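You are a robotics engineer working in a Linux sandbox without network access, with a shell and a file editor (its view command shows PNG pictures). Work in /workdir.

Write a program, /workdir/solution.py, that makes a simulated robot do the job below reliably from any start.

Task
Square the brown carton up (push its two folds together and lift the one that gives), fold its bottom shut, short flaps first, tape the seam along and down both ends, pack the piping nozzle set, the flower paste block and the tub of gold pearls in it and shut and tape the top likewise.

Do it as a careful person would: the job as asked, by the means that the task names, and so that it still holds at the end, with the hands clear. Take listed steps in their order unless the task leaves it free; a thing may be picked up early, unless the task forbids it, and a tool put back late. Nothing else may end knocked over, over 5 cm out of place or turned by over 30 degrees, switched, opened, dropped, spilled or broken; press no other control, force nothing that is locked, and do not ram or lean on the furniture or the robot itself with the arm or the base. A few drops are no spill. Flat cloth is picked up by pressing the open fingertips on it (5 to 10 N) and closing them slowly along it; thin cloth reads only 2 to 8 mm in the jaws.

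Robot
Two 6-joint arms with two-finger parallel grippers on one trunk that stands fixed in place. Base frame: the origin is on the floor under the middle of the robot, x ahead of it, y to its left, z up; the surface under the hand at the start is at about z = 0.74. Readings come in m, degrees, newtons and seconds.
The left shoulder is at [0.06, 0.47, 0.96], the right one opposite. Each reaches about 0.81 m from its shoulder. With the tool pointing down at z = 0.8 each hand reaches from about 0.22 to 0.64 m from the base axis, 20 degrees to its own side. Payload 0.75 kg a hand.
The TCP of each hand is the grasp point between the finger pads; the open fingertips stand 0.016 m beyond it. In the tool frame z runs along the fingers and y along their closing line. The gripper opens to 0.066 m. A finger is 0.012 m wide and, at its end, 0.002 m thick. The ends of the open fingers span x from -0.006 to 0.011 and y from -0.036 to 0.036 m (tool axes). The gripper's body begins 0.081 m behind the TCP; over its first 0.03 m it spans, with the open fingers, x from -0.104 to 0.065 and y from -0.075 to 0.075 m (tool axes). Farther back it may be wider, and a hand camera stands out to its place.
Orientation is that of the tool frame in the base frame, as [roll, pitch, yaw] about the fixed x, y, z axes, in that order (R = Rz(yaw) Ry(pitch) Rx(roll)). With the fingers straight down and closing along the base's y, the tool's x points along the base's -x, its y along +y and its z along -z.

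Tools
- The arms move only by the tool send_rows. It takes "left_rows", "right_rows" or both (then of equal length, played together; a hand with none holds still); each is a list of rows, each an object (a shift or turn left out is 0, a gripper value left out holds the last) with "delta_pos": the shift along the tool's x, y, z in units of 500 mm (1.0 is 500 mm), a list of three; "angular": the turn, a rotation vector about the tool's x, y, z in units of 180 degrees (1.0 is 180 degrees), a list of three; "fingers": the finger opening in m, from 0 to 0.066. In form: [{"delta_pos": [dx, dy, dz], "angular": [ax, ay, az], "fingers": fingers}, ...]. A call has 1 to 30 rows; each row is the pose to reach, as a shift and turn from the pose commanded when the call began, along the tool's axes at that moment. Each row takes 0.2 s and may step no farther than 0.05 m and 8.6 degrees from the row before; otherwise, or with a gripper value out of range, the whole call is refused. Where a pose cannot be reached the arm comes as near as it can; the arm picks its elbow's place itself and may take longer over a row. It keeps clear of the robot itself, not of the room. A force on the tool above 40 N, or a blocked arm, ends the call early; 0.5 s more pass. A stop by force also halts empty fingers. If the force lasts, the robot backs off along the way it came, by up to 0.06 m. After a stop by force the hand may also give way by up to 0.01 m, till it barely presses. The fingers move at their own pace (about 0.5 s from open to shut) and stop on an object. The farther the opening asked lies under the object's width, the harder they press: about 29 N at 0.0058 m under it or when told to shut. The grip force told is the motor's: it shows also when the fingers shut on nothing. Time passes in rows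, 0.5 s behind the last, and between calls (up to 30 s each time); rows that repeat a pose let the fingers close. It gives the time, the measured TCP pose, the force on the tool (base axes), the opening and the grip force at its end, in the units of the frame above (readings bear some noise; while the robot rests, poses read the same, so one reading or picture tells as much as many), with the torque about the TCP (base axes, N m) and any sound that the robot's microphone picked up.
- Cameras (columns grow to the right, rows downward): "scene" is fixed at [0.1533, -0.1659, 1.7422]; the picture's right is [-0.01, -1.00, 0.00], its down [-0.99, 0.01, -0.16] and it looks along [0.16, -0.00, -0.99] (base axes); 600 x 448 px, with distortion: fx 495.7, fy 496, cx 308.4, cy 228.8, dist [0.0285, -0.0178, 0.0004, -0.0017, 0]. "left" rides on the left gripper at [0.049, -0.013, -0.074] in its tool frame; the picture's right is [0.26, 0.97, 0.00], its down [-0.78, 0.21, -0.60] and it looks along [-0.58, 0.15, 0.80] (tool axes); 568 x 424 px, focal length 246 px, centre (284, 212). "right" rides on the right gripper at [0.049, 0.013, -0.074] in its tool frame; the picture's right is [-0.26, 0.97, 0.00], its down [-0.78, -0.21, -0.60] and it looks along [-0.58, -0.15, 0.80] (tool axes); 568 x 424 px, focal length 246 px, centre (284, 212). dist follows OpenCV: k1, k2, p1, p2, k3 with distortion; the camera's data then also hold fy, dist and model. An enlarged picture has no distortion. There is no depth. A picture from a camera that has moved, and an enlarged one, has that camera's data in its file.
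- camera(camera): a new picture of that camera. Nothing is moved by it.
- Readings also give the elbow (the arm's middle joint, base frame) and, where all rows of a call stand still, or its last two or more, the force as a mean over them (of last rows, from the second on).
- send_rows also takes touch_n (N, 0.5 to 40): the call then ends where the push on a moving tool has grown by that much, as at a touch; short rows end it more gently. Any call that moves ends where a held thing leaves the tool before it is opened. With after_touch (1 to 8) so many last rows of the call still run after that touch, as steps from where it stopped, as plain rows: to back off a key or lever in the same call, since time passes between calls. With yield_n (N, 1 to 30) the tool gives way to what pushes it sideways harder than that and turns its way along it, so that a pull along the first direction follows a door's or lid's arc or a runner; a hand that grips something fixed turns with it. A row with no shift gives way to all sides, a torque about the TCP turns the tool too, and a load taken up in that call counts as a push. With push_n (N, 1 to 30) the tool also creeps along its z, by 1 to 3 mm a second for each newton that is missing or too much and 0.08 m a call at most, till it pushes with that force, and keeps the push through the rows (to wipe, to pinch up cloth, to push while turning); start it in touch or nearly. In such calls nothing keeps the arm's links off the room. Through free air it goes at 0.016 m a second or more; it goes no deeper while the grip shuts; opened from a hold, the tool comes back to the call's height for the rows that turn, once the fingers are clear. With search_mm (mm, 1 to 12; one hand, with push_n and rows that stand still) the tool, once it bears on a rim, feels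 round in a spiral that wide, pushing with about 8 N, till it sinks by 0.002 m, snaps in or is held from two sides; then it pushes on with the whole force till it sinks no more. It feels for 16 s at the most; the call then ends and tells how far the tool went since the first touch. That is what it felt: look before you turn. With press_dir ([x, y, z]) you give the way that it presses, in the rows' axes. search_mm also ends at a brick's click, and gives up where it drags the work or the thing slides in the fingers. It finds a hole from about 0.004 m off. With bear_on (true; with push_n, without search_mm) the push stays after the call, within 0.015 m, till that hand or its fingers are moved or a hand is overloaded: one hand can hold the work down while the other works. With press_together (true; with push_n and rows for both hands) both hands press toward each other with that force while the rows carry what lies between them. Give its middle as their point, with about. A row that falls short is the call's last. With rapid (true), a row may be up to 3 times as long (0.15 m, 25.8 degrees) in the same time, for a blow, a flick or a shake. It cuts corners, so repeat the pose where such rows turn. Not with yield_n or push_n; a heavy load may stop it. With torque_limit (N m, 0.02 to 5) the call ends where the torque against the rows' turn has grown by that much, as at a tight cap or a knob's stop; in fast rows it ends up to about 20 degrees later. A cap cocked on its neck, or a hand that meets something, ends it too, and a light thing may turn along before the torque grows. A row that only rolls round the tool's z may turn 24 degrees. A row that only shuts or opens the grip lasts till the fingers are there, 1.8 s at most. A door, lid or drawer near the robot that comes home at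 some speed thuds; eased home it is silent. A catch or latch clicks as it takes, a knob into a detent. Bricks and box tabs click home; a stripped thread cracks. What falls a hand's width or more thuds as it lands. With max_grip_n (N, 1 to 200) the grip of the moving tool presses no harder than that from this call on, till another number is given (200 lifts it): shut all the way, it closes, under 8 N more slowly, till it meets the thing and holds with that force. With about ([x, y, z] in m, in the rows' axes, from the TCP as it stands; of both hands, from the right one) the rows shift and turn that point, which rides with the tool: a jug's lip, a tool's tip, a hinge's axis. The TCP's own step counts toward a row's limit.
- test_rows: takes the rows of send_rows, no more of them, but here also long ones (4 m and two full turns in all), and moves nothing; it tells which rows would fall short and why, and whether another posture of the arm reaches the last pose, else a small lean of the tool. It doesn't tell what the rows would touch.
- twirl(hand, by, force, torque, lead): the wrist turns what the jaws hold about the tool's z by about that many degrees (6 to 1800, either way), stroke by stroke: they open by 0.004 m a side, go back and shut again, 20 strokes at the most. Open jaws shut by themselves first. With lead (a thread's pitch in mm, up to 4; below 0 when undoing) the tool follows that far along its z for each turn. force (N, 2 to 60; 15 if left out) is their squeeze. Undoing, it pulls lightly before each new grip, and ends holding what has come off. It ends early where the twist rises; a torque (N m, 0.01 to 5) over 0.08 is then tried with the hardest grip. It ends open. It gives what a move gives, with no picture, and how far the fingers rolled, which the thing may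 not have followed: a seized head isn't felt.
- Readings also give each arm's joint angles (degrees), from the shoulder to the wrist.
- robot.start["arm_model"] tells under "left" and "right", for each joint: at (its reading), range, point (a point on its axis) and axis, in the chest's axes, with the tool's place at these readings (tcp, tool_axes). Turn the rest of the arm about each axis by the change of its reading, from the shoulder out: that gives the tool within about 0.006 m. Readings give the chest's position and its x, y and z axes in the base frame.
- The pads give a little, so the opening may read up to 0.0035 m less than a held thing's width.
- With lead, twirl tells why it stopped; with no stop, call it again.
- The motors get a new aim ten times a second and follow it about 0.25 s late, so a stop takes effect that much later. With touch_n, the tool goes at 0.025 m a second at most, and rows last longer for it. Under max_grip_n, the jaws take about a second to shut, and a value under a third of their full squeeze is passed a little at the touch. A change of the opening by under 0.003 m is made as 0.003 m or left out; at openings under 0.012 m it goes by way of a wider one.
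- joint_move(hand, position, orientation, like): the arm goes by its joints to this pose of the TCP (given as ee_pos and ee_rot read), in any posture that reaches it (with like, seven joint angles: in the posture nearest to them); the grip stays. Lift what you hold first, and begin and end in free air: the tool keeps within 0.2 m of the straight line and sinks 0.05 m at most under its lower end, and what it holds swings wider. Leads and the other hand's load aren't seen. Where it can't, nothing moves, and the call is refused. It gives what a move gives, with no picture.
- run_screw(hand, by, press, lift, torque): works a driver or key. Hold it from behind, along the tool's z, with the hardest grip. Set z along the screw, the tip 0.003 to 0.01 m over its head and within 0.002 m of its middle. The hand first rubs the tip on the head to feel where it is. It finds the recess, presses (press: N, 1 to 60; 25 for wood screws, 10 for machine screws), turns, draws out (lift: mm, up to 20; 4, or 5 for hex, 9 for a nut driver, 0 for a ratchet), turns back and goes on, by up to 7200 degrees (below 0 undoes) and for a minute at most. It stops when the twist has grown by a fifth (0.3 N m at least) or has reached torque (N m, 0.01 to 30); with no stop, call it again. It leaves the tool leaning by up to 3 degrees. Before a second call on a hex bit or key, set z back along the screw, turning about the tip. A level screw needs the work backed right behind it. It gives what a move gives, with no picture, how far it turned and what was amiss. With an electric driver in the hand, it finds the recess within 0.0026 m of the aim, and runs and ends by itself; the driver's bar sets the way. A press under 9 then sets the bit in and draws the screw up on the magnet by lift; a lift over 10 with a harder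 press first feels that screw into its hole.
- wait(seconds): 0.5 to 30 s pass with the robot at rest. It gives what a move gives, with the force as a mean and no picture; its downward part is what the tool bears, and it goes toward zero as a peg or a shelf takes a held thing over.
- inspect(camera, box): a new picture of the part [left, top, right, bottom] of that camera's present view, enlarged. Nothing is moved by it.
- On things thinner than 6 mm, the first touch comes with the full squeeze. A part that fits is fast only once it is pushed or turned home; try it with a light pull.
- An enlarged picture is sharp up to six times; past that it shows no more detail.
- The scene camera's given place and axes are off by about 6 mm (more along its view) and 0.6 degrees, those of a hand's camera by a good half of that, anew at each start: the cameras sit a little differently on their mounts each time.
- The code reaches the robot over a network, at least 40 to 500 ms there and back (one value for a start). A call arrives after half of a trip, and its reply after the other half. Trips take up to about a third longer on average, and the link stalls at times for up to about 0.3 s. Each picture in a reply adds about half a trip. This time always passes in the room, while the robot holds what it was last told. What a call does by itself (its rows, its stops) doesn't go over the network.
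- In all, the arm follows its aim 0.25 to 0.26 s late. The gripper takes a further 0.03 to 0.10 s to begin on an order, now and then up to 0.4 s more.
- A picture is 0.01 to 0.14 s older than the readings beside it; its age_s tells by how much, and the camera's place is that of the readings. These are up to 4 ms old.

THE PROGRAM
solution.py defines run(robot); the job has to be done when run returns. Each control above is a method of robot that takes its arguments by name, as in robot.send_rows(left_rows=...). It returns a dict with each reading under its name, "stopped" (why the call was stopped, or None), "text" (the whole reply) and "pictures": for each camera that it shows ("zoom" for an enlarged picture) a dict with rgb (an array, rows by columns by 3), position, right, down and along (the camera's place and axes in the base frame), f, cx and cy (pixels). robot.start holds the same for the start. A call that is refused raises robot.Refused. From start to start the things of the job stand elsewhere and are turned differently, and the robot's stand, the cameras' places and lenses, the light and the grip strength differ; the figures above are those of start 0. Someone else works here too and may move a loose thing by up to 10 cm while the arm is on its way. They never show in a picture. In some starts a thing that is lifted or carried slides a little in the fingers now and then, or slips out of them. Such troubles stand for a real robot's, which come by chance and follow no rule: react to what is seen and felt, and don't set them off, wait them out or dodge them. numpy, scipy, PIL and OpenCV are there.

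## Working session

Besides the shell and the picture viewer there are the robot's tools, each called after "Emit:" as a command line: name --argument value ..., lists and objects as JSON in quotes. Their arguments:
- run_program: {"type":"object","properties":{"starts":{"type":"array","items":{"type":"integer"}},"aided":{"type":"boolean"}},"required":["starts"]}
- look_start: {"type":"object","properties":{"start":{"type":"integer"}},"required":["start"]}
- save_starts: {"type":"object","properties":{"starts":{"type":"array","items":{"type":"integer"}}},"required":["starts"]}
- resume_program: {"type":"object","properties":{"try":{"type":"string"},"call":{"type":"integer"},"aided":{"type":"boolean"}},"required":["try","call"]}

Start 0 reads:
clock: 0.0
left_ee_pos: [0.3489, 0.0477, 0.9609]
left_ee_rot: [179.1, -0.4, 179.9]
left_contact_force: [-0.6, 0.4, 0.3]
left_wrist_torque: [-0.01, -0.02, -0.02]
left_opening: 0.0659
left_finger_force: 0.1
left_joint angles: [55.7, 33.5, 0.0, 59.6, -0.1, 87.8, 55.5]
left_elbow: [0.1821, 0.2918, 1.1769]
right_ee_pos: [0.3648, -0.2029, 1.0324]
right_ee_rot: [-179.5, -0.6, -179.7]
right_contact_force: [0.8, -0.2, 0.0]
right_wrist_torque: [0.05, -0.06, -0.01]
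right_opening: 0.0659
right_finger_force: 0.0
right_joint angles: [41.2, 9.6, 0.0, 83.1, 0.0, 88.2, 40.9]
right_elbow: [0.142, -0.398, 1.2461]
chest position: [0.0, -0.0, 0.9599]
chest axes: [[1.0, -0.0002, 0.0], [0.0002, 1.0, 0.0], [0.0, 0.0, 1.0]]
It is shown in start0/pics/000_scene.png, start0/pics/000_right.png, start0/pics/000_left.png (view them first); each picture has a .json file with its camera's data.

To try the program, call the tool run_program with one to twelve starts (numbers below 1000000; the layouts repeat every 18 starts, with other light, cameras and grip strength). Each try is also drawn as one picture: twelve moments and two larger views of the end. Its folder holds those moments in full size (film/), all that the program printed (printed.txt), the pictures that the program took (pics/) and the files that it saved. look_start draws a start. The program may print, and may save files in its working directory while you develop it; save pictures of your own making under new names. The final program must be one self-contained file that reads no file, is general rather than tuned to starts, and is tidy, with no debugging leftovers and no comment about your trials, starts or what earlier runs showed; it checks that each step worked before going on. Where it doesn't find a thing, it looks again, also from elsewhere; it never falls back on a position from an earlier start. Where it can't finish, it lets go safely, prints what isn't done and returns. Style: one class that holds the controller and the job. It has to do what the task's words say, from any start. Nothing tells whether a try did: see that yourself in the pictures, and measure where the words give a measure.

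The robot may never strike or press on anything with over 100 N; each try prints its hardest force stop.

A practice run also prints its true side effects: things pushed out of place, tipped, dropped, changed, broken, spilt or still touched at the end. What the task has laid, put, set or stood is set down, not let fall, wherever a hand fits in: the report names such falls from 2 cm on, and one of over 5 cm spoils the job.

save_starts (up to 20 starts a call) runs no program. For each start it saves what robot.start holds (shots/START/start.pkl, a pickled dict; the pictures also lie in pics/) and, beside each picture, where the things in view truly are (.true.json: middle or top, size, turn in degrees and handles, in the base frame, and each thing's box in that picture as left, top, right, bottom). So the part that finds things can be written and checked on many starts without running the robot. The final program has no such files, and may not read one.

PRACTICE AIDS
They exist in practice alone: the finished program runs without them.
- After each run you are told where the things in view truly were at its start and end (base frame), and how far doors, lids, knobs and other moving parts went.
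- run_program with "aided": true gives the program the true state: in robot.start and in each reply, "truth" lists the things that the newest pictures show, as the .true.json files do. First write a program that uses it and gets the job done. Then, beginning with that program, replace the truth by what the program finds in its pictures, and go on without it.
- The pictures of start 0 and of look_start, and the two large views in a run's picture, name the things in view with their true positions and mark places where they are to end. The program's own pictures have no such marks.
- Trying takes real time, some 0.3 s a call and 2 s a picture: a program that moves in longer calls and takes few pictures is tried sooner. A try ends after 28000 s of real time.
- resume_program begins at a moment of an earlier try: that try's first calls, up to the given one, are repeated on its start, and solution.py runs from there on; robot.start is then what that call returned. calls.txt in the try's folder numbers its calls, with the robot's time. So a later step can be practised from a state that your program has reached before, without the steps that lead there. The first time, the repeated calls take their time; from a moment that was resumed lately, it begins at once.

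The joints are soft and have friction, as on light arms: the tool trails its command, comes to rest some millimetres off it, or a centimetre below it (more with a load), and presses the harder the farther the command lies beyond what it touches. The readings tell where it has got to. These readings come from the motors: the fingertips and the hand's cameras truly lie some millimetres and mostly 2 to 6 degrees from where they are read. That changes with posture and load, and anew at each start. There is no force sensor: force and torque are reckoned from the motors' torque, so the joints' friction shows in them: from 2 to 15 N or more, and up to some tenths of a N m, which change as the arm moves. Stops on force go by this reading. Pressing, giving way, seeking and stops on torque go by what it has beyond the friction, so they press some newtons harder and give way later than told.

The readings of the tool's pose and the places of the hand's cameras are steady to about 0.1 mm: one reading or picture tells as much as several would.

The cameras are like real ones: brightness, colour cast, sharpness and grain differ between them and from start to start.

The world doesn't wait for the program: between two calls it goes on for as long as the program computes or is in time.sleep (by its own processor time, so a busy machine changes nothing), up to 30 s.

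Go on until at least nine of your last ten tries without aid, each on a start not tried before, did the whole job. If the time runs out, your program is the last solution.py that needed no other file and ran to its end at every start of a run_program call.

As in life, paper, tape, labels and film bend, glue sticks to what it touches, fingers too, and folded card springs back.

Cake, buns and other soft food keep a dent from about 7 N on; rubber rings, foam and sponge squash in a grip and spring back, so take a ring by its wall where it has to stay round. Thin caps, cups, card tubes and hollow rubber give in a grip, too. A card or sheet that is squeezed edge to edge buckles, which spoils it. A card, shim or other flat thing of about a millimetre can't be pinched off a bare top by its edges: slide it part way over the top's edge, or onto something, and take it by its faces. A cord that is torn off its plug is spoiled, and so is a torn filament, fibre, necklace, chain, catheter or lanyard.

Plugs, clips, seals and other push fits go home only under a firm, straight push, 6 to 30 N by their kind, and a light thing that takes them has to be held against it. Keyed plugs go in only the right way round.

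```bash
cd /workdir; ls -laR . | head -50; cat start0/pics/*.json; nproc; free -g; python3 -V
```

```text
.:
total 16
drwxr-xr-x  4 agent agent 4096 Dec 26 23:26 .
drwxr-xr-x 22 root  root  4096 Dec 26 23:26 ..
drwxr-xr-x  2 agent agent 4096 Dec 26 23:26 pics
drwxr-xr-x  3 agent agent 4096 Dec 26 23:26 start0

./pics:
total 8
drwxr-xr-x 2 agent agent 4096 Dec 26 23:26 .
drwxr-xr-x 4 agent agent 4096 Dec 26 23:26 ..

./start0:
total 12
drwxr-xr-x 3 agent agent 4096 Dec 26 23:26 .
drwxr-xr-x 4 agent agent 4096 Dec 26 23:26 ..
drwxr-xr-x 2 agent agent 4096 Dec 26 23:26 pics

./start0/pics:
total 1024
drwxr-xr-x 2 agent agent   4096 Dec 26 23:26 .
drwxr-xr-x 3 agent agent   4096 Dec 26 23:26 ..
-rw-r--r-- 1 agent agent    197 Jan  1  1970 000_left.json
-rw-r--r-- 1 agent agent 291256 Jan  1  1970 000_left.png
-rw-r--r-- 1 agent agent    199 Jan  1  1970 000_right.json
-rw-r--r-- 1 agent agent 366957 Jan  1  1970 000_right.png
-rw-r--r-- 1 agent agent    276 Jan  1  1970 000_scene.json
-rw-r--r-- 1 agent agent 362020 Jan  1  1970 000_scene.png
{"position": [0.2997, 0.0349, 1.0346], "right": [-0.2545, 0.9669, 0.0167], "down": [0.7807, 0.1952, 0.5937], "along": [0.5707, 0.1642, -0.8045], "f": 246.1, "cx": 284.0, "cy": 212.0, "age_s": 0.09}{"position": [0.3167, -0.1883, 1.1073], "right": [0.2505, 0.968, -0.0117], "down": [0.7832, -0.1955, 0.5903], "along": [0.5691, -0.157, -0.8071], "f": 246.1, "cx": 284.0, "cy": 212.0, "age_s": 0.093}{"position": [0.1533, -0.1659, 1.7422], "right": [-0.011, -0.9999, 0.0], "down": [-0.9875, 0.0109, -0.1573], "along": [0.1573, -0.0017, -0.9876], "f": 495.7, "cx": 308.4, "cy": 228.8, "fy": 496.0, "dist": [0.0285, -0.0178, 0.0004, -0.0017, 0], "model": "radial", "age_s": 0.1}2
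               total        used        free      shared  buff/cache   available
Mem:               3           0           3           0           0           3
Swap:              0           0           0
Python 3.13.15
```

View /workdir/start0/pics/000_scene.png

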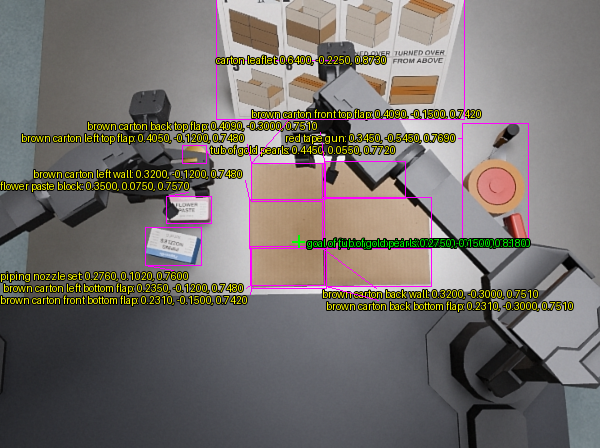

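View /workdir/start0/pics/000_right.png

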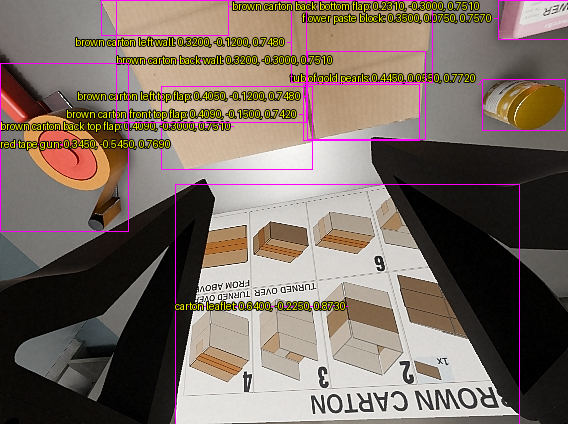

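View /workdir/start0/pics/000_left.png

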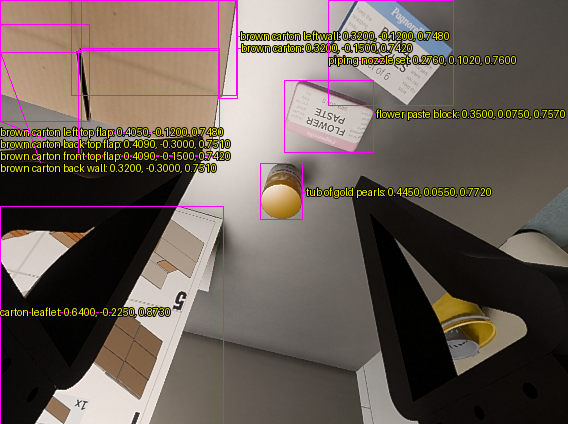

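Emit:
save_starts --starts '[0,1,2,3,4,5,6,7,8,9,10,11,12,13,14,15,16,17]'

```text
shots/0: start.pkl, pics/000_scene.true.json, pics/000_right.true.json, pics/000_left.true.json
shots/1: start.pkl, pics/000_scene.true.json, pics/000_right.true.json, pics/000_left.true.json
shots/2: start.pkl, pics/000_scene.true.json, pics/000_right.true.json, pics/000_left.true.json
shots/3: start.pkl, pics/000_scene.true.json, pics/000_right.true.json, pics/000_left.true.json
shots/4: start.pkl, pics/000_scene.true.json, pics/000_right.true.json, pics/000_left.true.json
shots/5: start.pkl, pics/000_scene.true.json, pics/000_right.true.json, pics/000_left.true.json
shots/6: start.pkl, pics/000_scene.true.json, pics/000_right.true.json, pics/000_left.true.json
shots/7: start.pkl, pics/000_scene.true.json, pics/000_right.true.json, pics/000_left.true.json
shots/8: start.pkl, pics/000_scene.true.json, pics/000_right.true.json, pics/000_left.true.json
shots/9: start.pkl, pics/000_scene.true.json, pics/000_right.true.json, pics/000_left.true.json
shots/10: start.pkl, pics/000_scene.true.json, pics/000_right.true.json, pics/000_left.true.json
shots/11: start.pkl, pics/000_scene.true.json, pics/000_right.true.json, pics/000_left.true.json
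shots/12: start.pkl, pics/000_scene.true.json, pics/000_right.true.json, pics/000_left.true.json
shots/13: start.pkl, pics/000_scene.true.json, pics/000_right.true.json, pics/000_left.true.json
shots/14: start.pkl, pics/000_scene.true.json, pics/000_right.true.json, pics/000_left.true.json
shots/15: start.pkl, pics/000_scene.true.json, pics/000_right.true.json, pics/000_left.true.json
shots/16: start.pkl, pics/000_scene.true.json, pics/000_right.true.json, pics/000_left.true.json
shots/17: start.pkl, pics/000_scene.true.json, pics/000_right.true.json, pics/000_left.true.json
```

```bash
cd /workdir; python3 -c "
import json
d=json.load(open('shots/0/pics/000_scene.true.json'))
for t in (d if isinstance(d,list) else d.items()): print(t)
"; python3 -c "
import pickle
d=pickle.load(open('shots/0/start.pkl','rb'))
for k,v in d.items():
    if k=='pictures':
        for c,p in v.items(): print(c,{a:(b if a!='rgb' else b.shape) for a,b in p.items()})
    else: print(k,repr(v))
"; pip list 2>/dev/null
```

```text
('time_s', 0.0)
('things', [{'name': 'brown carton', 'centre': [0.32, -0.15, 0.742], 'size': [0.21, 0.101, 0.004], 'yaw': -90.0, 'tilt': 0, 'foot_top_z': [0.74, 0.743]}, {'name': 'piping nozzle set', 'centre': [0.276, 0.102, 0.76], 'size': [0.09, 0.052, 0.04], 'yaw': 77.0, 'tilt': 0, 'foot_top_z': [0.74, 0.78], 'box': [145, 227, 201, 265]}, {'name': 'brown carton inside', 'top': [0.275, -0.15, 0.818], 'size': [0.198, 0.138], 'yaw': -90.0}, {'name': 'flower paste block', 'centre': [0.35, 0.075, 0.757], 'size': [0.085, 0.05, 0.034], 'yaw': -90.0, 'tilt': 0, 'foot_top_z': [0.74, 0.774], 'box': [166, 196, 211, 223]}, {'name': 'tub of gold pearls', 'centre': [0.445, 0.055, 0.772], 'size': [0.048, 0.048, 0.064], 'yaw': -90.0, 'tilt': 0, 'foot_top_z': [0.74, 0.804], 'box':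 [182, 145, 206, 163]}, {'name': 'brown carton left wall', 'centre': [0.32, -0.12, 0.748], 'moves': 'turns', 'axis': [-1.0, 0.0, 0.0], 'pivot': [0.32, -0.195, 0.749], 'now': 2.0, 'shut_open': [90.0, 0.0], 'box': [249, 199, 324, 248]}, {'name': 'brown carton left top flap', 'centre': [0.405, -0.12, 0.748], 'handles': [[0.435, -0.12, 0.748]], 'moves': 'turns', 'axis': [0.0, 1.0, -0.03], 'pivot': [0.367, -0.12, 0.748], 'now': 0.0, 'shut_open': [90.0, 0.0], 'box': [251, 163, 322, 201]}, {'name': 'brown carton left bottom flap', 'centre': [0.235, -0.12, 0.748], 'handles': [[0.205, -0.144, 0.749]], 'moves': 'turns', 'axis': [0.0, -1.0, 0.03], 'pivot': [0.273, -0.12, 0.748], 'now': 0.0, 'shut_open': [90.0, 0.0], 'box': [250, 246, 324, 285]}, {'name': 'brown carton back top flap', 'centre': [0.409, -0.3, 0.751], 'handles': [[0.439, -0.3, 0.751]], 'moves': 'turns', 'axis': [0.0, 1.0, 0.0], 'pivot': [0.371, -0.3, 0.751], 'now': 0.0, 'shut_open': [90.0, 0.0], 'box': [324, 161, 405, 198]}, {'name': 'brown carton front top flap', 'centre': [0.409, -0.15, 0.742], 'handles': [[0.439, -0.15, 0.742]], 'moves': 'turns', 'axis': [0.0, -1.0, 0.0], 'pivot': [0.371, -0.15, 0.742], 'now': 0.0, 'shut_open': [90.0, 0.0], 'box': [251, 163, 325, 199]}, {'name': 'brown carton back wall', 'centre': [0.32, -0.3, 0.751], 'moves': 'turns', 'axis': [-1.0, 0.0, 0.0], 'pivot': [0.32, -0.405, 0.749], 'now': 178.0, 'shut_open': [90.0, 0.0], 'box': [322, 197, 431, 248]}, {'name': 'brown carton front bottom flap', 'centre': [0.231, -0.15, 0.742], 'handles': [[0.201, -0.116, 0.742]], 'moves': 'turns', 'axis': [0.0, 1.0, 0.0], 'pivot': [0.269, -0.15, 0.742], 'now': 0.0, 'shut_open': [90.0, 0.0], 'box': [251, 248, 326, 288]}, {'name': 'brown carton back bottom flap', 'centre': [0.231, -0.3, 0.751], 'handles': [[0.201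, -0.334, 0.751]], 'moves': 'turns', 'axis': [0.0, -1.0, 0.0], 'pivot': [0.269, -0.3, 0.751], 'now': 0.0, 'shut_open': [90.0, 0.0], 'box': [326, 246, 431, 286]}, {'name': 'carton leaflet', 'centre': [0.64, -0.225, 0.873], 'size': [0.42, 0.193, 0.265], 'yaw': -90.0, 'tilt': 0, 'foot_top_z': [0.74, 1.005], 'box': [216, -1, 464, 119]}, {'name': 'red tape gun', 'centre': [0.345, -0.545, 0.769], 'size': [0.307, 0.125, 0.058], 'yaw': 10.0, 'tilt': 0, 'foot_top_z': [0.74, 0.798], 'handles': [[0.256, -0.578, 0.769]], 'box': [462, 123, 528, 244]}])
stopped None
text 'clock: 0.0\nleft_ee_pos: [0.3489, 0.0477, 0.9609]\nleft_ee_rot: [179.1, -0.4, 179.9]\nleft_contact_force: [-0.6, 0.4, 0.3]\nleft_wrist_torque: [-0.01, -0.02, -0.02]\nleft_opening: 0.0659\nleft_finger_force: 0.1\nleft_joint angles: [55.7, 33.5, 0.0, 59.6, -0.1, 87.8, 55.5]\nleft_elbow: [0.1821, 0.2918, 1.1769]\nright_ee_pos: [0.3648, -0.2029, 1.0324]\nright_ee_rot: [-179.5, -0.6, -179.7]\nright_contact_force: [0.8, -0.2, 0.0]\nright_wrist_torque: [0.05, -0.06, -0.01]\nright_opening: 0.0659\nright_finger_force: 0.0\nright_joint angles: [41.2, 9.6, 0.0, 83.1, 0.0, 88.2, 40.9]\nright_elbow: [0.142, -0.398, 1.2461]\nchest position: [0.0, -0.0, 0.9599]\nchest axes: [[1.0, -0.0002, 0.0], [0.0002, 1.0, 0.0], [0.0, 0.0, 1.0]]'
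clock 0.0
left_ee_pos [0.3489, 0.0477, 0.9609]
left_ee_rot [179.1, -0.4, 179.9]
left_contact_force [-0.6, 0.4, 0.3]
left_wrist_torque [-0.01, -0.02, -0.02]
left_opening 0.0659
left_finger_force 0.1
left_joint angles [55.7, 33.5, 0.0, 59.6, -0.1, 87.8, 55.5]
left_elbow [0.1821, 0.2918, 1.1769]
right_ee_pos [0.3648, -0.2029, 1.0324]
right_ee_rot [-179.5, -0.6, -179.7]
right_contact_force [0.8, -0.2, 0.0]
right_wrist_torque [0.05, -0.06, -0.01]
right_opening 0.0659
right_finger_force 0.0
right_joint angles [41.2, 9.6, 0.0, 83.1, 0.0, 88.2, 40.9]
right_elbow [0.142, -0.398, 1.2461]
chest position [0.0, -0.0, 0.9599]
chest axes [[1.0, -0.0002, 0.0], [0.0002, 1.0, 0.0], [0.0, 0.0, 1.0]]
scene {'position': array([ 0.1533, -0.1659,  1.7422]), 'right': array([-0.011 , -0.9999,  0.    ]), 'down': array([-0.9875,  0.0109, -0.1573]), 'along': array([ 0.1573, -0.0017, -0.9876]), 'f': 495.7, 'cx': 308.4, 'cy': 228.8, 'fy': 496.0, 'dist': array([ 0.0285, -0.0178,  0.0004, -0.0017,  0.    ]), 'model': 'radial', 'age_s': 0.1, 'rgb': (448, 600, 3)}
right {'position': array([ 0.3167, -0.1883,  1.1073]), 'right': array([ 0.2505,  0.968 , -0.0117]), 'down': array([ 0.7832, -0.1955,  0.5903]), 'along': array([ 0.5691, -0.157 , -0.8071]), 'f': 246.1, 'cx': 284.0, 'cy': 212.0, 'age_s': 0.093, 'rgb': (424, 568, 3)}
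left {'position': array([0.2997, 0.0349, 1.0346]), 'right': array([-0.2545,  0.9669,  0.0167]), 'down': array([0.7807, 0.1952, 0.5937]), 'along': array([ 0.5707,  0.1642, -0.8045]), 'f': 246.1, 'cx': 284.0, 'cy': 212.0, 'age_s': 0.09, 'rgb': (424, 568, 3)}
arm_model {'left': {'at': [55.66, 33.52, 0.0, 59.63, -0.09, 87.84, 55.5], 'range': [[-175.0, 175.0], [-104.0, 70.0], [0.0, 0.0], [2.0, 178.0], [-175.0, 175.0], [-105.0, 126.0], [-175.0, 175.0]], 'point': [[0.06, 0.47, -0.048], [0.06, 0.47, 0.0], [0.06, 0.47, 0.0], [0.1815, 0.2922, 0.2172], [0.2941, 0.1273, 0.2062], [0.3505, 0.0449, 0.2007], [0.3496, 0.0465, 0.096]], 'axis': [[0.0, 0.0, -1.0], [0.8257, 0.5642, 0.0], [0.0, 0.0, 0.0], [0.8257, 0.5642, 0.0], [-0.5633, 0.8244, 0.055], [0.8257, 0.5641, 0.0015], [0.0085, -0.0152, 0.9998]], 'slides': [False, False, False, False, False, False, False], 'tcp': [0.3488, 0.0479, 0.001], 'tool_axes': [[-1.0, 0.002, 0.0078], [0.0021, 0.9999, 0.0151], [-0.0078, 0.0152, -0.9999]]}, 'right': {'at': [41.23, 9.56, 0.0, 83.08, 0.03, 88.22, 40.91], 'range': [[-175.0, 175.0], [-104.0, 70.0], [0.0, 0.0], [2.0, 178.0], [-175.0, 175.0], [-105.0, 126.0], [-175.0, 175.0]], 'point': [[0.06, -0.47, -0.0481], [0.06, -0.47, 0.0], [0.06, -0.47, 0.0], [0.1416, -0.3985, 0.2859], [0.2919, -0.2668, 0.2767], [0.367, -0.2009, 0.2721], [0.3658, -0.2019, 0.1674]], 'axis': [[0.0, 0.0, 1.0], [-0.6591, 0.7521, 0.0], [0.0, 0.0, 0.0], [-0.6591, 0.7521, 0.0], [0.7513, 0.6584, -0.046], [-0.6591, 0.7521, 0.0005], [-0.0116, -0.0096, -0.9999]], 'slides': [False, False, False, False, False, False, False], 'tcp': [0.3648, -0.2029, 0.0724], 'tool_axes': [[-0.9999, -0.0048, 0.0109], [-0.0049, 0.9999, -0.0095], [-0.0108, -0.0096, -0.9999]]}}
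```

```bash
cd /workdir; mkdir -p tools out; python3 -c "
import json
for s in range(18):
    d=json.load(open(f'shots/{s}/pics/000_scene.true.json'))
    print('--',s)
    for t in d['things']:
        if 'flap' in t['name'] or 'inside' in t['name']: continue
        print('  ',t['name'][:24],t.get('centre'),t.get('size',''),t.get('yaw',''),t.get('now',''),t.get('handles',''))
" | head -150
python3 -c "
from PIL import Image
import pickle,numpy as np
ims=[pickle.load(open(f'shots/{s}/start.pkl','rb'))['pictures']['scene']['rgb'] for s in range(18)]
print([i.shape for i in ims])
for k in range(2):
    rows=[np.hstack([np.array(Image.fromarray(i).resize((600,448))) for i in ims[k*9+r*3:k*9+r*3+3]]) for r in range(3)]
    Image.fromarray(np.vstack(rows)).save(f'out/starts{k}.png')
"
```

```text
-- 0
   brown carton [0.32, -0.15, 0.742] [0.21, 0.101, 0.004] -90.0  
   piping nozzle set [0.276, 0.102, 0.76] [0.09, 0.052, 0.04] 77.0  
   flower paste block [0.35, 0.075, 0.757] [0.085, 0.05, 0.034] -90.0  
   tub of gold pearls [0.445, 0.055, 0.772] [0.048, 0.048, 0.064] -90.0  
   brown carton left wall [0.32, -0.12, 0.748]   2.0 
   brown carton back wall [0.32, -0.3, 0.751]   178.0 
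   carton leaflet [0.64, -0.225, 0.873] [0.42, 0.193, 0.265] -90.0  
   red tape gun [0.345, -0.545, 0.769] [0.307, 0.125, 0.058] 10.0  [[0.256, -0.578, 0.769]]
-- 1
   brown carton [0.361, -0.09, 0.742] [0.21, 0.101, 0.004] -87.0  
   piping nozzle set [0.277, 0.089, 0.76] [0.09, 0.052, 0.04] -81.0  
   flower paste block [0.379, 0.15, 0.757] [0.085, 0.05, 0.034] -91.0  
   tub of gold pearls [0.52, 0.115, 0.772] [0.048, 0.048, 0.064] -116.0  
   brown carton left wall [0.359, -0.059, 0.748]   2.0 
   brown carton back wall [0.37, -0.239, 0.751]   178.0 
   red tape gun [0.387, -0.444, 0.769] [0.307, 0.125, 0.058] 2.0  [[0.294, -0.465, 0.769]]
   carton leaflet [0.698, -0.216, 0.873] [0.42, 0.193, 0.265] -87.0  
-- 2
   brown carton [0.411, -0.183, 0.742] [0.21, 0.101, 0.004] -121.0  
   piping nozzle set [0.297, 0.088, 0.76] [0.09, 0.052, 0.04] -96.0  
   flower paste block [0.41, 0.108, 0.757] [0.085, 0.05, 0.034] 78.0  
   tub of gold pearls [0.509, 0.083, 0.772] [0.048, 0.048, 0.064] -73.0  
   brown carton back wall [0.334, -0.312, 0.751]   178.0 
   brown carton left wall [0.426, -0.157, 0.748]   2.0 
   carton leaflet [0.704, -0.187, 0.873] [0.42, 0.193, 0.265] -99.0  
   red tape gun [0.406, -0.515, 0.769] [0.307, 0.125, 0.058] 4.0  [[0.314, -0.539, 0.769]]
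-- 3
   brown carton [0.396, -0.13, 0.742] [0.21, 0.101, 0.004] -75.0  
   piping nozzle set [0.32, 0.071, 0.76] [0.09, 0.052, 0.04] -23.0  
   flower paste block [0.437, 0.096, 0.757] [0.085, 0.05, 0.034] -63.0  
   tub of gold pearls [0.553, 0.106, 0.772] [0.048, 0.048, 0.064] -63.0  
   brown carton back wall [0.436, -0.275, 0.751]   178.0 
   brown carton left wall [0.388, -0.101, 0.748]   2.0 
   red tape gun [0.427, -0.45, 0.769] [0.307, 0.125, 0.058] 13.0  [[0.34, -0.489, 0.769]]
-- 4
   brown carton [0.361, -0.096, 0.742] [0.21, 0.101, 0.004] -90.0  
   piping nozzle set [0.286, 0.167, 0.76] [0.09, 0.052, 0.04] 114.0  
   flower paste block [0.398, 0.14, 0.757] [0.085, 0.05, 0.034] -172.0  
   tub of gold pearls [0.491, 0.114, 0.772] [0.048, 0.048, 0.064] -91.0  
   brown carton left wall [0.361, -0.066, 0.748]   2.0 
   brown carton back wall [0.361, -0.246, 0.751]   178.0 
   carton leaflet [0.682, -0.145, 0.873] [0.42, 0.193, 0.265] -96.0  
   red tape gun [0.415, -0.482, 0.769] [0.307, 0.125, 0.058] -2.0  [[0.321, -0.496, 0.769]]
-- 5
   brown carton [0.32, -0.05, 0.742] [0.21, 0.101, 0.004] -90.0  
   piping nozzle set [0.23, 0.166, 0.76] [0.09, 0.052, 0.04] -111.0  
   flower paste block [0.336, 0.212, 0.757] [0.085, 0.05, 0.034] -60.0  
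   tub of gold pearls [0.445, 0.155, 0.772] [0.048, 0.048, 0.064] -90.0  
   brown carton left wall [0.32, -0.02, 0.748]   2.0 
   brown carton back wall [0.32, -0.2, 0.751]   178.0 
   carton leaflet [0.64, -0.125, 0.873] [0.42, 0.193, 0.265] -90.0  
-- 6
   piping nozzle set [0.331, 0.064, 0.76] [0.09, 0.052, 0.04] 118.0  
   flower paste block [0.442, 0.145, 0.757] [0.085, 0.05, 0.034] -42.0  
   tub of gold pearls [0.561, 0.1, 0.772] [0.048, 0.048, 0.064] -102.0  
   brown carton back wall [0.447, -0.284, 0.751]   178.0 
   brown carton left wall [0.452, -0.104, 0.748]   2.0 
   red tape gun [0.456, -0.496, 0.769] [0.307, 0.125, 0.058] 16.0  [[0.371, -0.538, 0.769]]
   carton leaflet [0.758, -0.135, 0.873] [0.42, 0.193, 0.265] -79.0  
-- 7
   piping nozzle set [0.406, 0.011, 0.76] [0.09, 0.052, 0.04] 168.0  
   flower paste block [0.519, 0.045, 0.757] [0.085, 0.05, 0.034] -83.0  
   tub of gold pearls [0.6, 0.086, 0.772] [0.048, 0.048, 0.064] -97.0  
   brown carton back wall [0.423, -0.341, 0.751]   178.0 
   brown carton left wall [0.524, -0.192, 0.748]   2.0 
   red tape gun [0.502, -0.554, 0.769] [0.307, 0.125, 0.058] 14.0  [[0.416, -0.593, 0.769]]
   carton leaflet [0.795, -0.191, 0.873] [0.42, 0.193, 0.265] -79.0  
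-- 8
   brown carton [0.318, -0.072, 0.742] [0.21, 0.101, 0.004] -119.0  
   piping nozzle set [0.239, 0.158, 0.76] [0.09, 0.052, 0.04] -105.0  
   flower paste block [0.346, 0.152, 0.757] [0.085, 0.05, 0.034] 69.0  
   tub of gold pearls [0.466, 0.174, 0.772] [0.048, 0.048, 0.064] -113.0  
   red tape gun [0.335, -0.44, 0.769] [0.307, 0.125, 0.058] 1.0  [[0.242, -0.459, 0.769]]
   brown carton left wall [0.333, -0.046, 0.748]   2.0 
   brown carton back wall [0.244, -0.203, 0.751]   178.0 
   carton leaflet [0.579, -0.124, 0.873] [0.42, 0.193, 0.265] -92.0  
-- 9
   brown carton [0.395, -0.206, 0.742] [0.21, 0.101, 0.004] -121.0  
   piping nozzle set [0.283, 0.086, 0.76] [0.09, 0.052, 0.04] -71.0  
   flower paste block [0.405, 0.045, 0.757] [0.085, 0.05, 0.034] -61.0  
   tub of gold pearls [0.494, 0.05, 0.772] [0.048, 0.048, 0.064] -99.0  
   brown carton back wall [0.317, -0.334, 0.751]   178.0 
   red tape gun [0.393, -0.547, 0.769] [0.307, 0.125, 0.058] 13.0  [[0.306, -0.586, 0.769]]
   brown carton left wall [0.41, -0.18, 0.748]   2.0 
   carton leaflet [0.701, -0.301, 0.873] [0.42, 0.193, 0.265] -89.0  
-- 10
   brown carton [0.352, -0.018, 0.742] [0.21, 0.101, 0.004] -100.0  
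   piping nozzle set [0.284, 0.248, 0.76] [0.09, 0.052, 0.04] 39.0  
   flower paste block [0.398, 0.242, 0.757] [0.085, 0.05, 0.034] -127.0  
   tub of gold pearls [0.494, 0.216, 0.772] [0.048, 0.048, 0.064] -70.0  
   brown carton left wall [0.357, 0.012, 0.748]   2.0 
   brown carton back wall [0.324, -0.165, 0.751]   178.0 
   carton leaflet [0.708, -0.068, 0.873] [0.42, 0.193, 0.265] -92.0  
   red tape gun [0.389, -0.362, 0.769] [0.307, 0.125, 0.058] 20.0  [[0.308, -0.411, 0.769]]
-- 11
   brown carton [0.32, -0.1, 0.742] [0.21, 0.101, 0.004] -90.0  
   piping nozzle set [0.239, 0.066, 0.76] [0.09, 0.052, 0.04] -116.0  
   flower paste block [0.366, 0.084, 0.757] [0.085, 0.05, 0.034] 67.0  
   tub of gold pearls [0.445, 0.105, 0.772] [0.048, 0.048, 0.064] -90.0  
   brown carton back wall [0.32, -0.25, 0.751]   178.0 
   brown carton left wall [0.32, -0.07, 0.748]   2.0 
   carton leaflet [0.64, -0.175, 0.873] [0.42, 0.193, 0.265] -90.0  
   red tape gun [0.345, -0.495, 0.769] [0.307, 0.125, 0.058] 10.0  [[0.256, -0.528, 0.769]]
-- 12
   brown carton [0.346, -0.027, 0.742] [0.21, 0.101, 0.004] -103.0  
   piping nozzle set [0.243, 0.197, 0.76] [0.09, 0.052, 0.04] -85.0  
   flower paste block [0.334, 0.194, 0.757] [0.085, 0.05, 0.034] -75.0  
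   tub of gold pearls [0.435, 0.198, 0.772] [0.048, 0.048, 0.064] -106.0  
   brown carton left wall [0.352, 0.002, 0.748]   2.0 
   brown carton back wall [0.312, -0.173, 0.751]   178.0 
   carton leaflet [0.63, -0.135, 0.873] [0.42, 0.193, 0.265] -91.0  
   red tape gun [0.349, -0.373, 0.769] [0.307, 0.125, 0.058] 22.0  [[0.269, -0.425, 0.769]]
-- 13
   piping nozzle set [0.354, 0.029, 0.76] [0.09, 0.052, 0.04] -83.0  
   flower paste block [0.439, 0.005, 0.757] [0.085, 0.05, 0.034] -93.0  
   tub of gold pearls [0.525, 0.002, 0.772] [0.048, 0.048, 0.064] -73.0  
   brown carton back wall [0.38, -0.336, 0.751]   178.0 
   brown carton left wall [0.458, -0.174, 0.748]   2.0 
   red tape gun [0.429, -0.577, 0.769] [0.307, 0.125, 0.058] 14.0  [[0.343, -0.617, 0.769]]
   carton leaflet [0.726, -0.25, 0.873] [0.42, 0.193, 0.265] -85.0  
-- 14
   brown carton [0.357, -0.128, 0.742] [0.21, 0.101, 0.004] -79.0  
   piping nozzle set [0.286, 0.131, 0.76] [0.09, 0.052, 0.04] -15.0  
   flower paste block [0.407, 0.136, 0.757] [0.085, 0.05, 0.034] 154.0  
   tub of gold pearls [0.513, 0.115, 0.772] [0.048, 0.048, 0.064] -90.0  
   brown carton back wall [0.386, -0.275, 0.751]   178.0 
   brown carton left wall [0.351, -0.099, 0.748]   2.0 
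   red tape gun [0.374, -0.508, 0.769] [0.307, 0.125, 0.058] 23.0  [[0.295, -0.561, 0.769]]
   carton leaflet [0.704, -0.239, 0.873] [0.42, 0.193, 0.265] -101.0  
-- 15
   brown carton [0.429, 0.009, 0.742] [0.21, 0.101, 0.004] -82.0  
   piping nozzle set [0.338, 0.259, 0.76] [0.09, 0.052, 0.04] -52.0  
   flower paste block [0.457, 0.253, 0.757] [0.085, 0.05, 0.034] 19.0  
   tub of gold pearls [0.557, 0.218, 0.772] [0.048, 0.048, 0.064] -65.0  
   brown carton back wall [0.451, -0.14, 0.751]   178.0 
   brown carton left wall [0.424, 0.038, 0.748]   2.0 
   red tape gun [0.421, -0.368, 0.769] [0.307, 0.125, 0.058] 25.0  [[0.343, -0.423, 0.769]]
   carton leaflet [0.738, -0.047, 0.873] [0.42, 0.193, 0.265] -94.0  
-- 16
   piping nozzle set [0.307, 0.209, 0.76] [0.09, 0.052, 0.04] 14.0  
   flower paste block [0.42, 0.137, 0.757] [0.085, 0.05, 0.034] 74.0  
   tub of gold pearls [0.502, 0.13, 0.772] [0.048, 0.048, 0.064] -94.0  
   brown carton back wall [0.283, -0.165, 0.751]   178.0 
   brown carton left wall [0.427, -0.057, 0.748]   2.0 
-- 17
   brown carton [0.32, -0.1, 0.742] [0.21, 0.101, 0.004] -90.0  
   piping nozzle set [0.23, 0.092, 0.76] [0.09, 0.052, 0.04] -169.0  
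   flower paste block [0.35, 0.125, 0.757] [0.085, 0.05, 0.034] -90.0  
   tub of gold pearls [0.445, 0.105, 0.772] [0.048, 0.048, 0.064] -90.0  
[(448, 600, 3), (448, 600, 3), (448, 600, 3), (448, 600, 3), (448, 600, 3), (448, 600, 3), (448, 600, 3), (448, 600, 3), (448, 600, 3), (448, 600, 3), (448, 600, 3), (448, 600, 3), (448, 600, 3), (448, 600, 3), (448, 600, 3), (448, 600, 3), (448, 600, 3), (448, 600, 3)]
```

View /workdir/out/starts0.png

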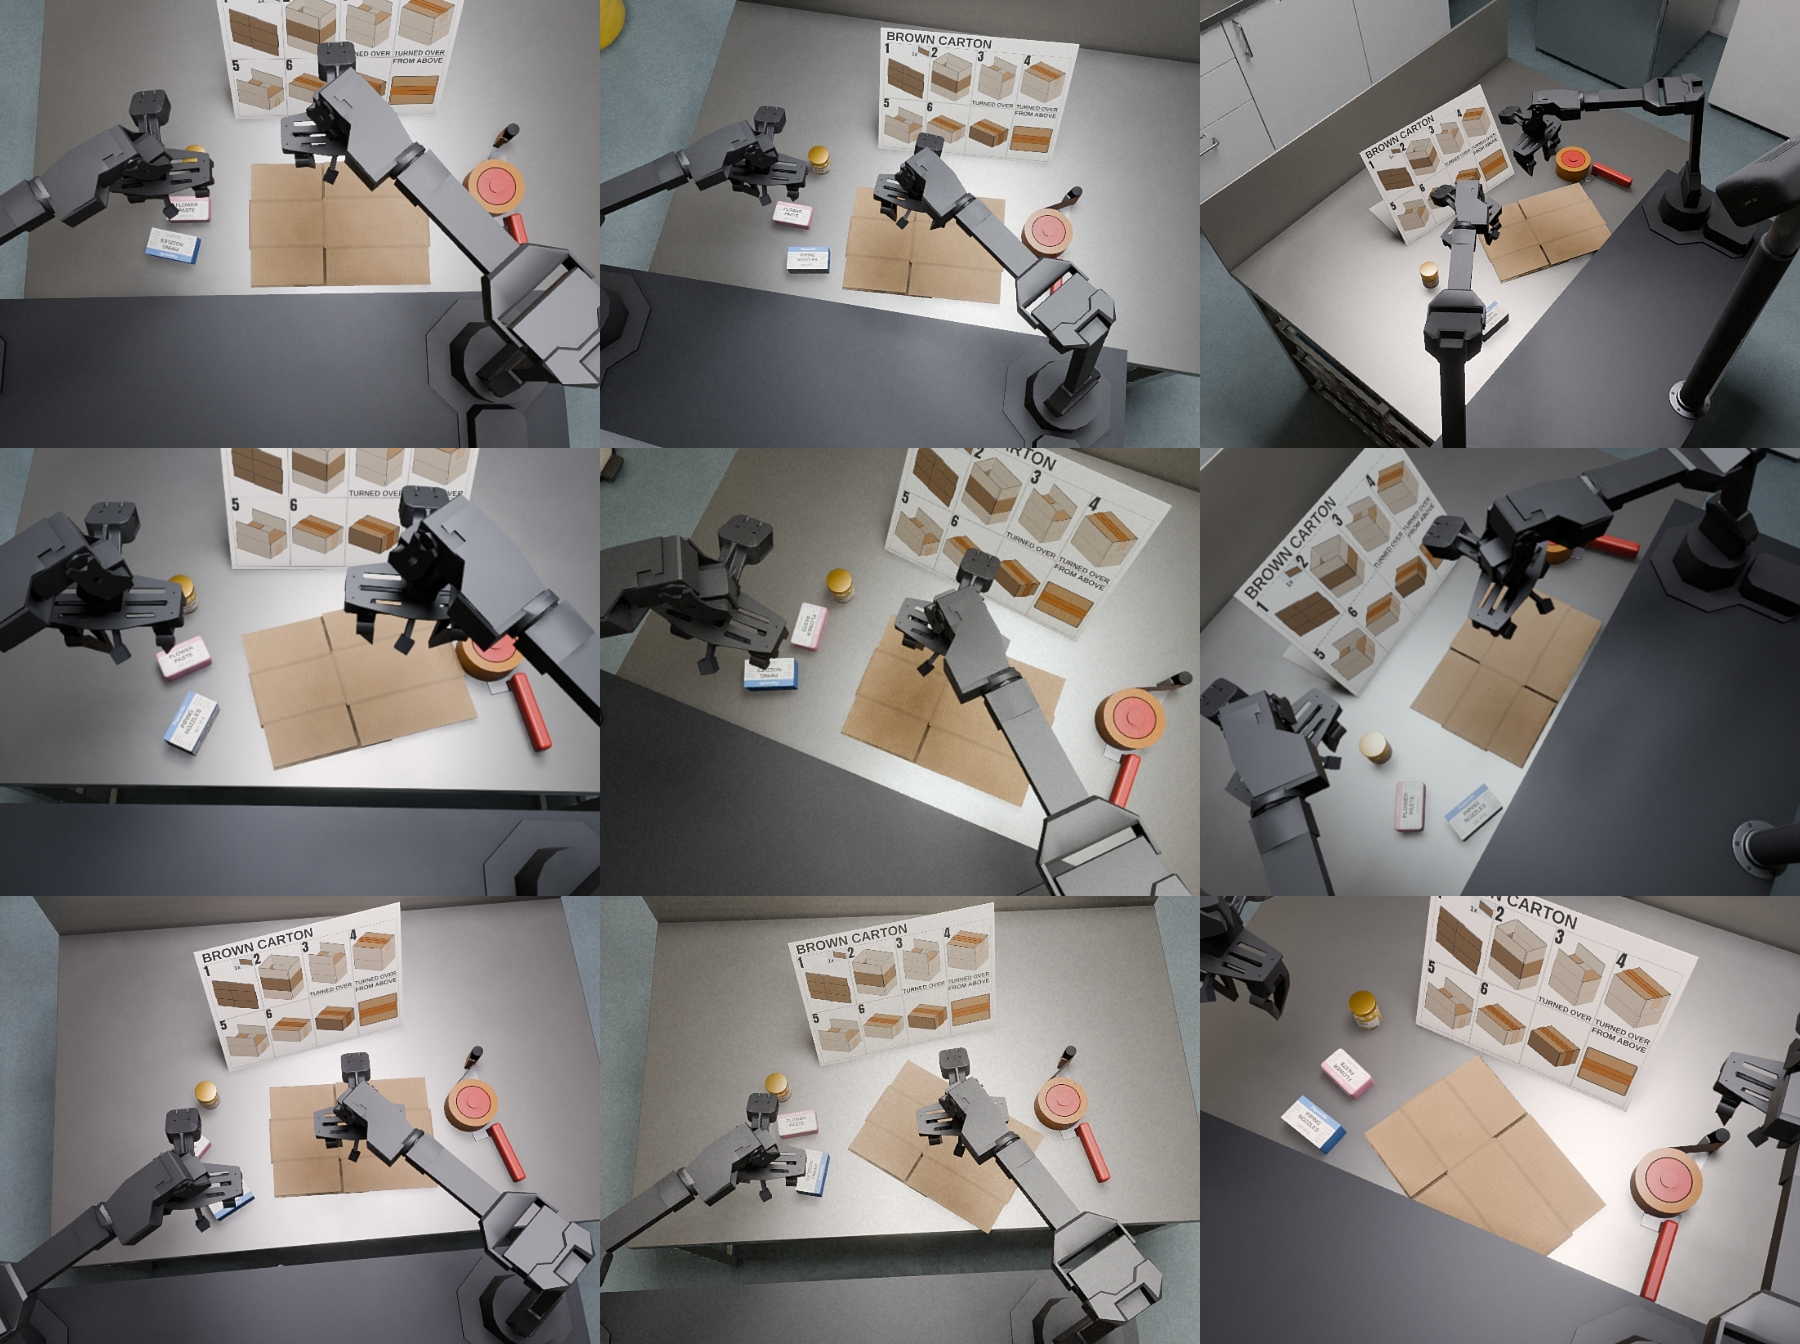

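View /workdir/out/starts1.png

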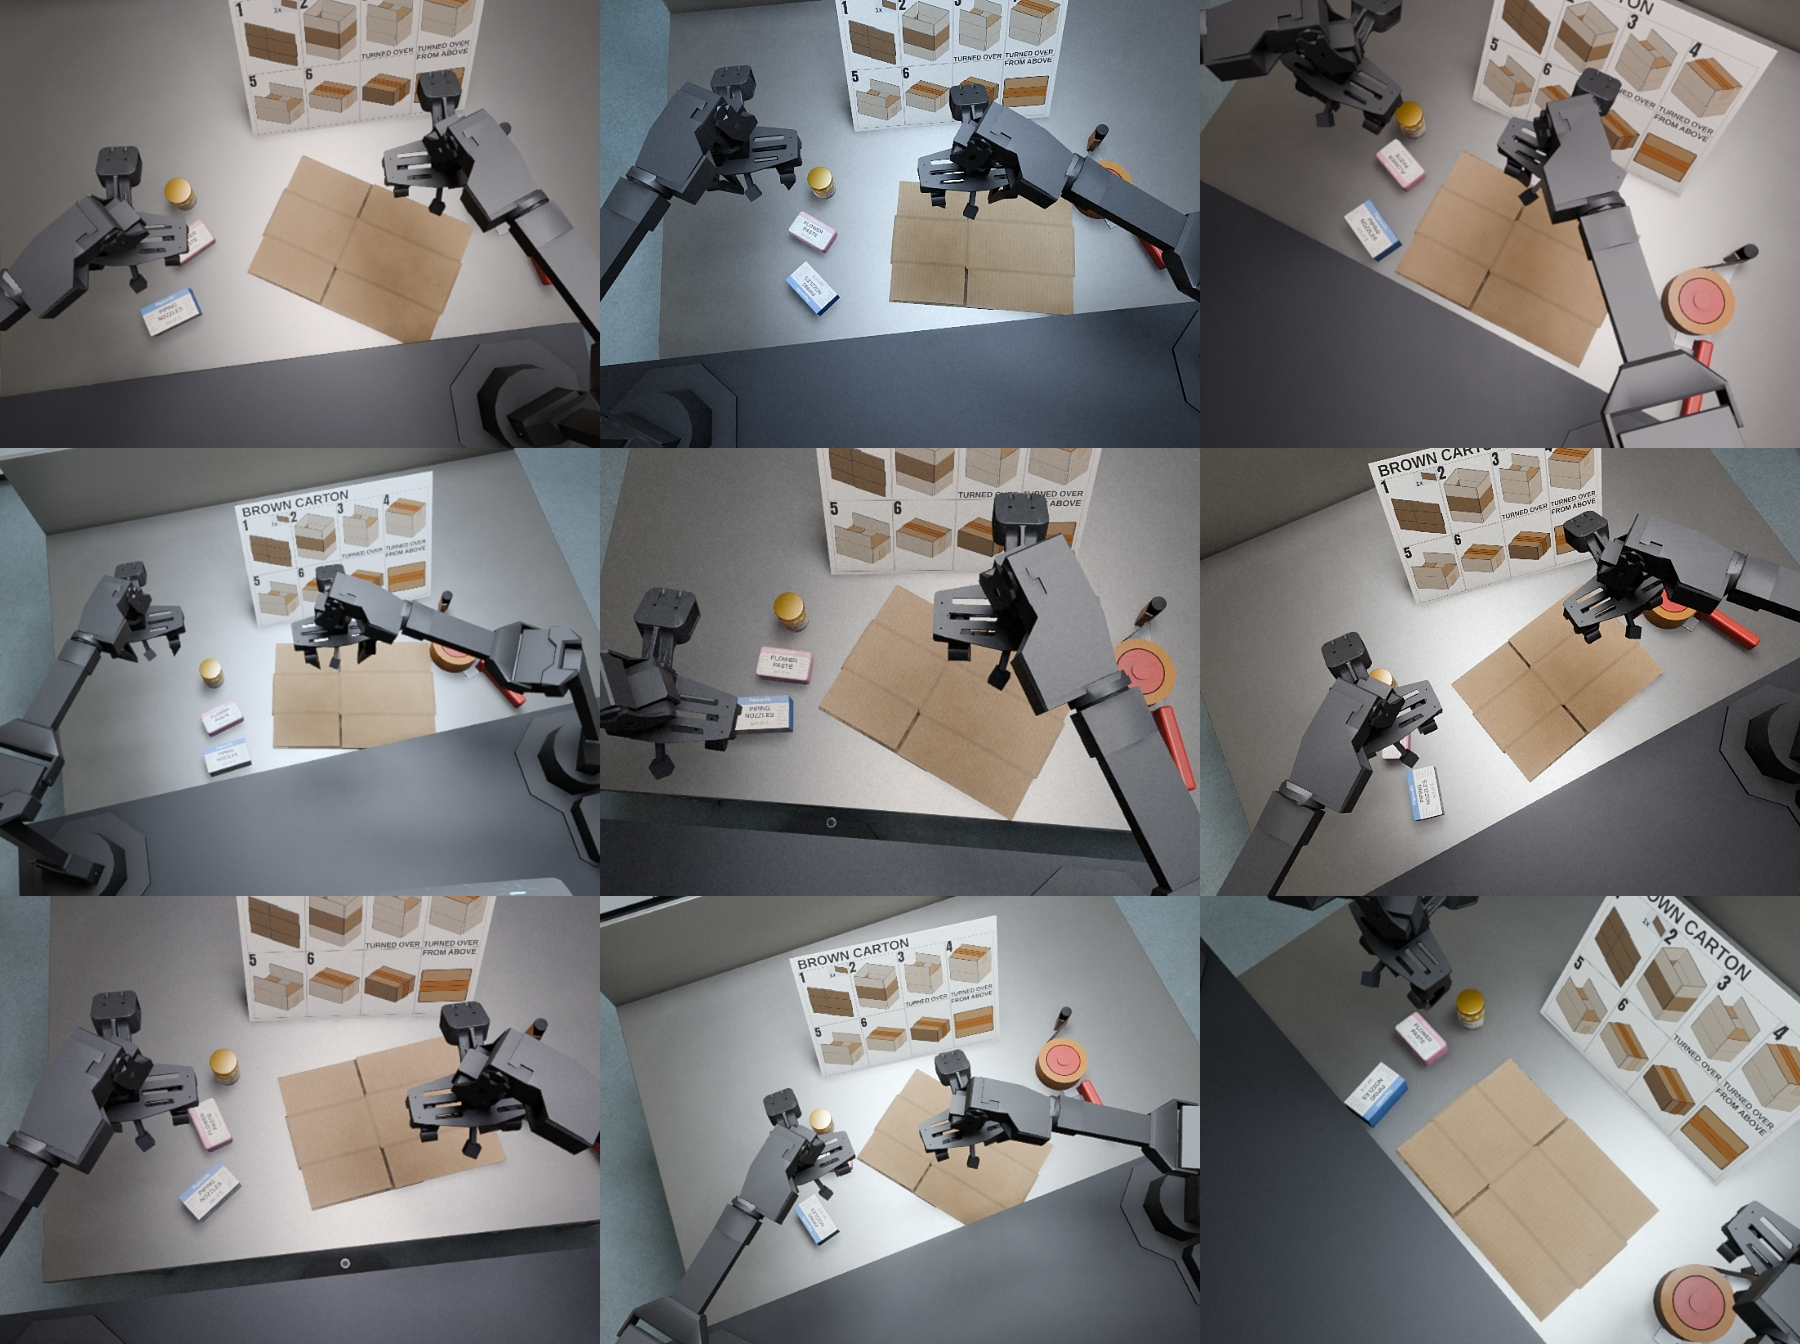

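```bash
cd /workdir; cat > solution.py <<'EOF'
import numpy as np, pickle
from PIL import Image
def run(robot):
    print([m for m in dir(robot) if not m.startswith('_')])
    for t in robot.start.get('truth',[]): print(t)
    for i,b in enumerate([[200,10,330,110],[300,0,420,100],[200,80,330,180],[290,70,420,170],[420,130,560,300],[430,135,510,215],[430,200,510,280],[260,170,450,310]]):
        r=robot.inspect(camera='scene',box=b)
        p=r['pictures']['zoom']
        print(p['rgb'].shape,{k:v for k,v in p.items() if k!='rgb'})
        print(r['text'])
EOF
```

```text
(no output)
```

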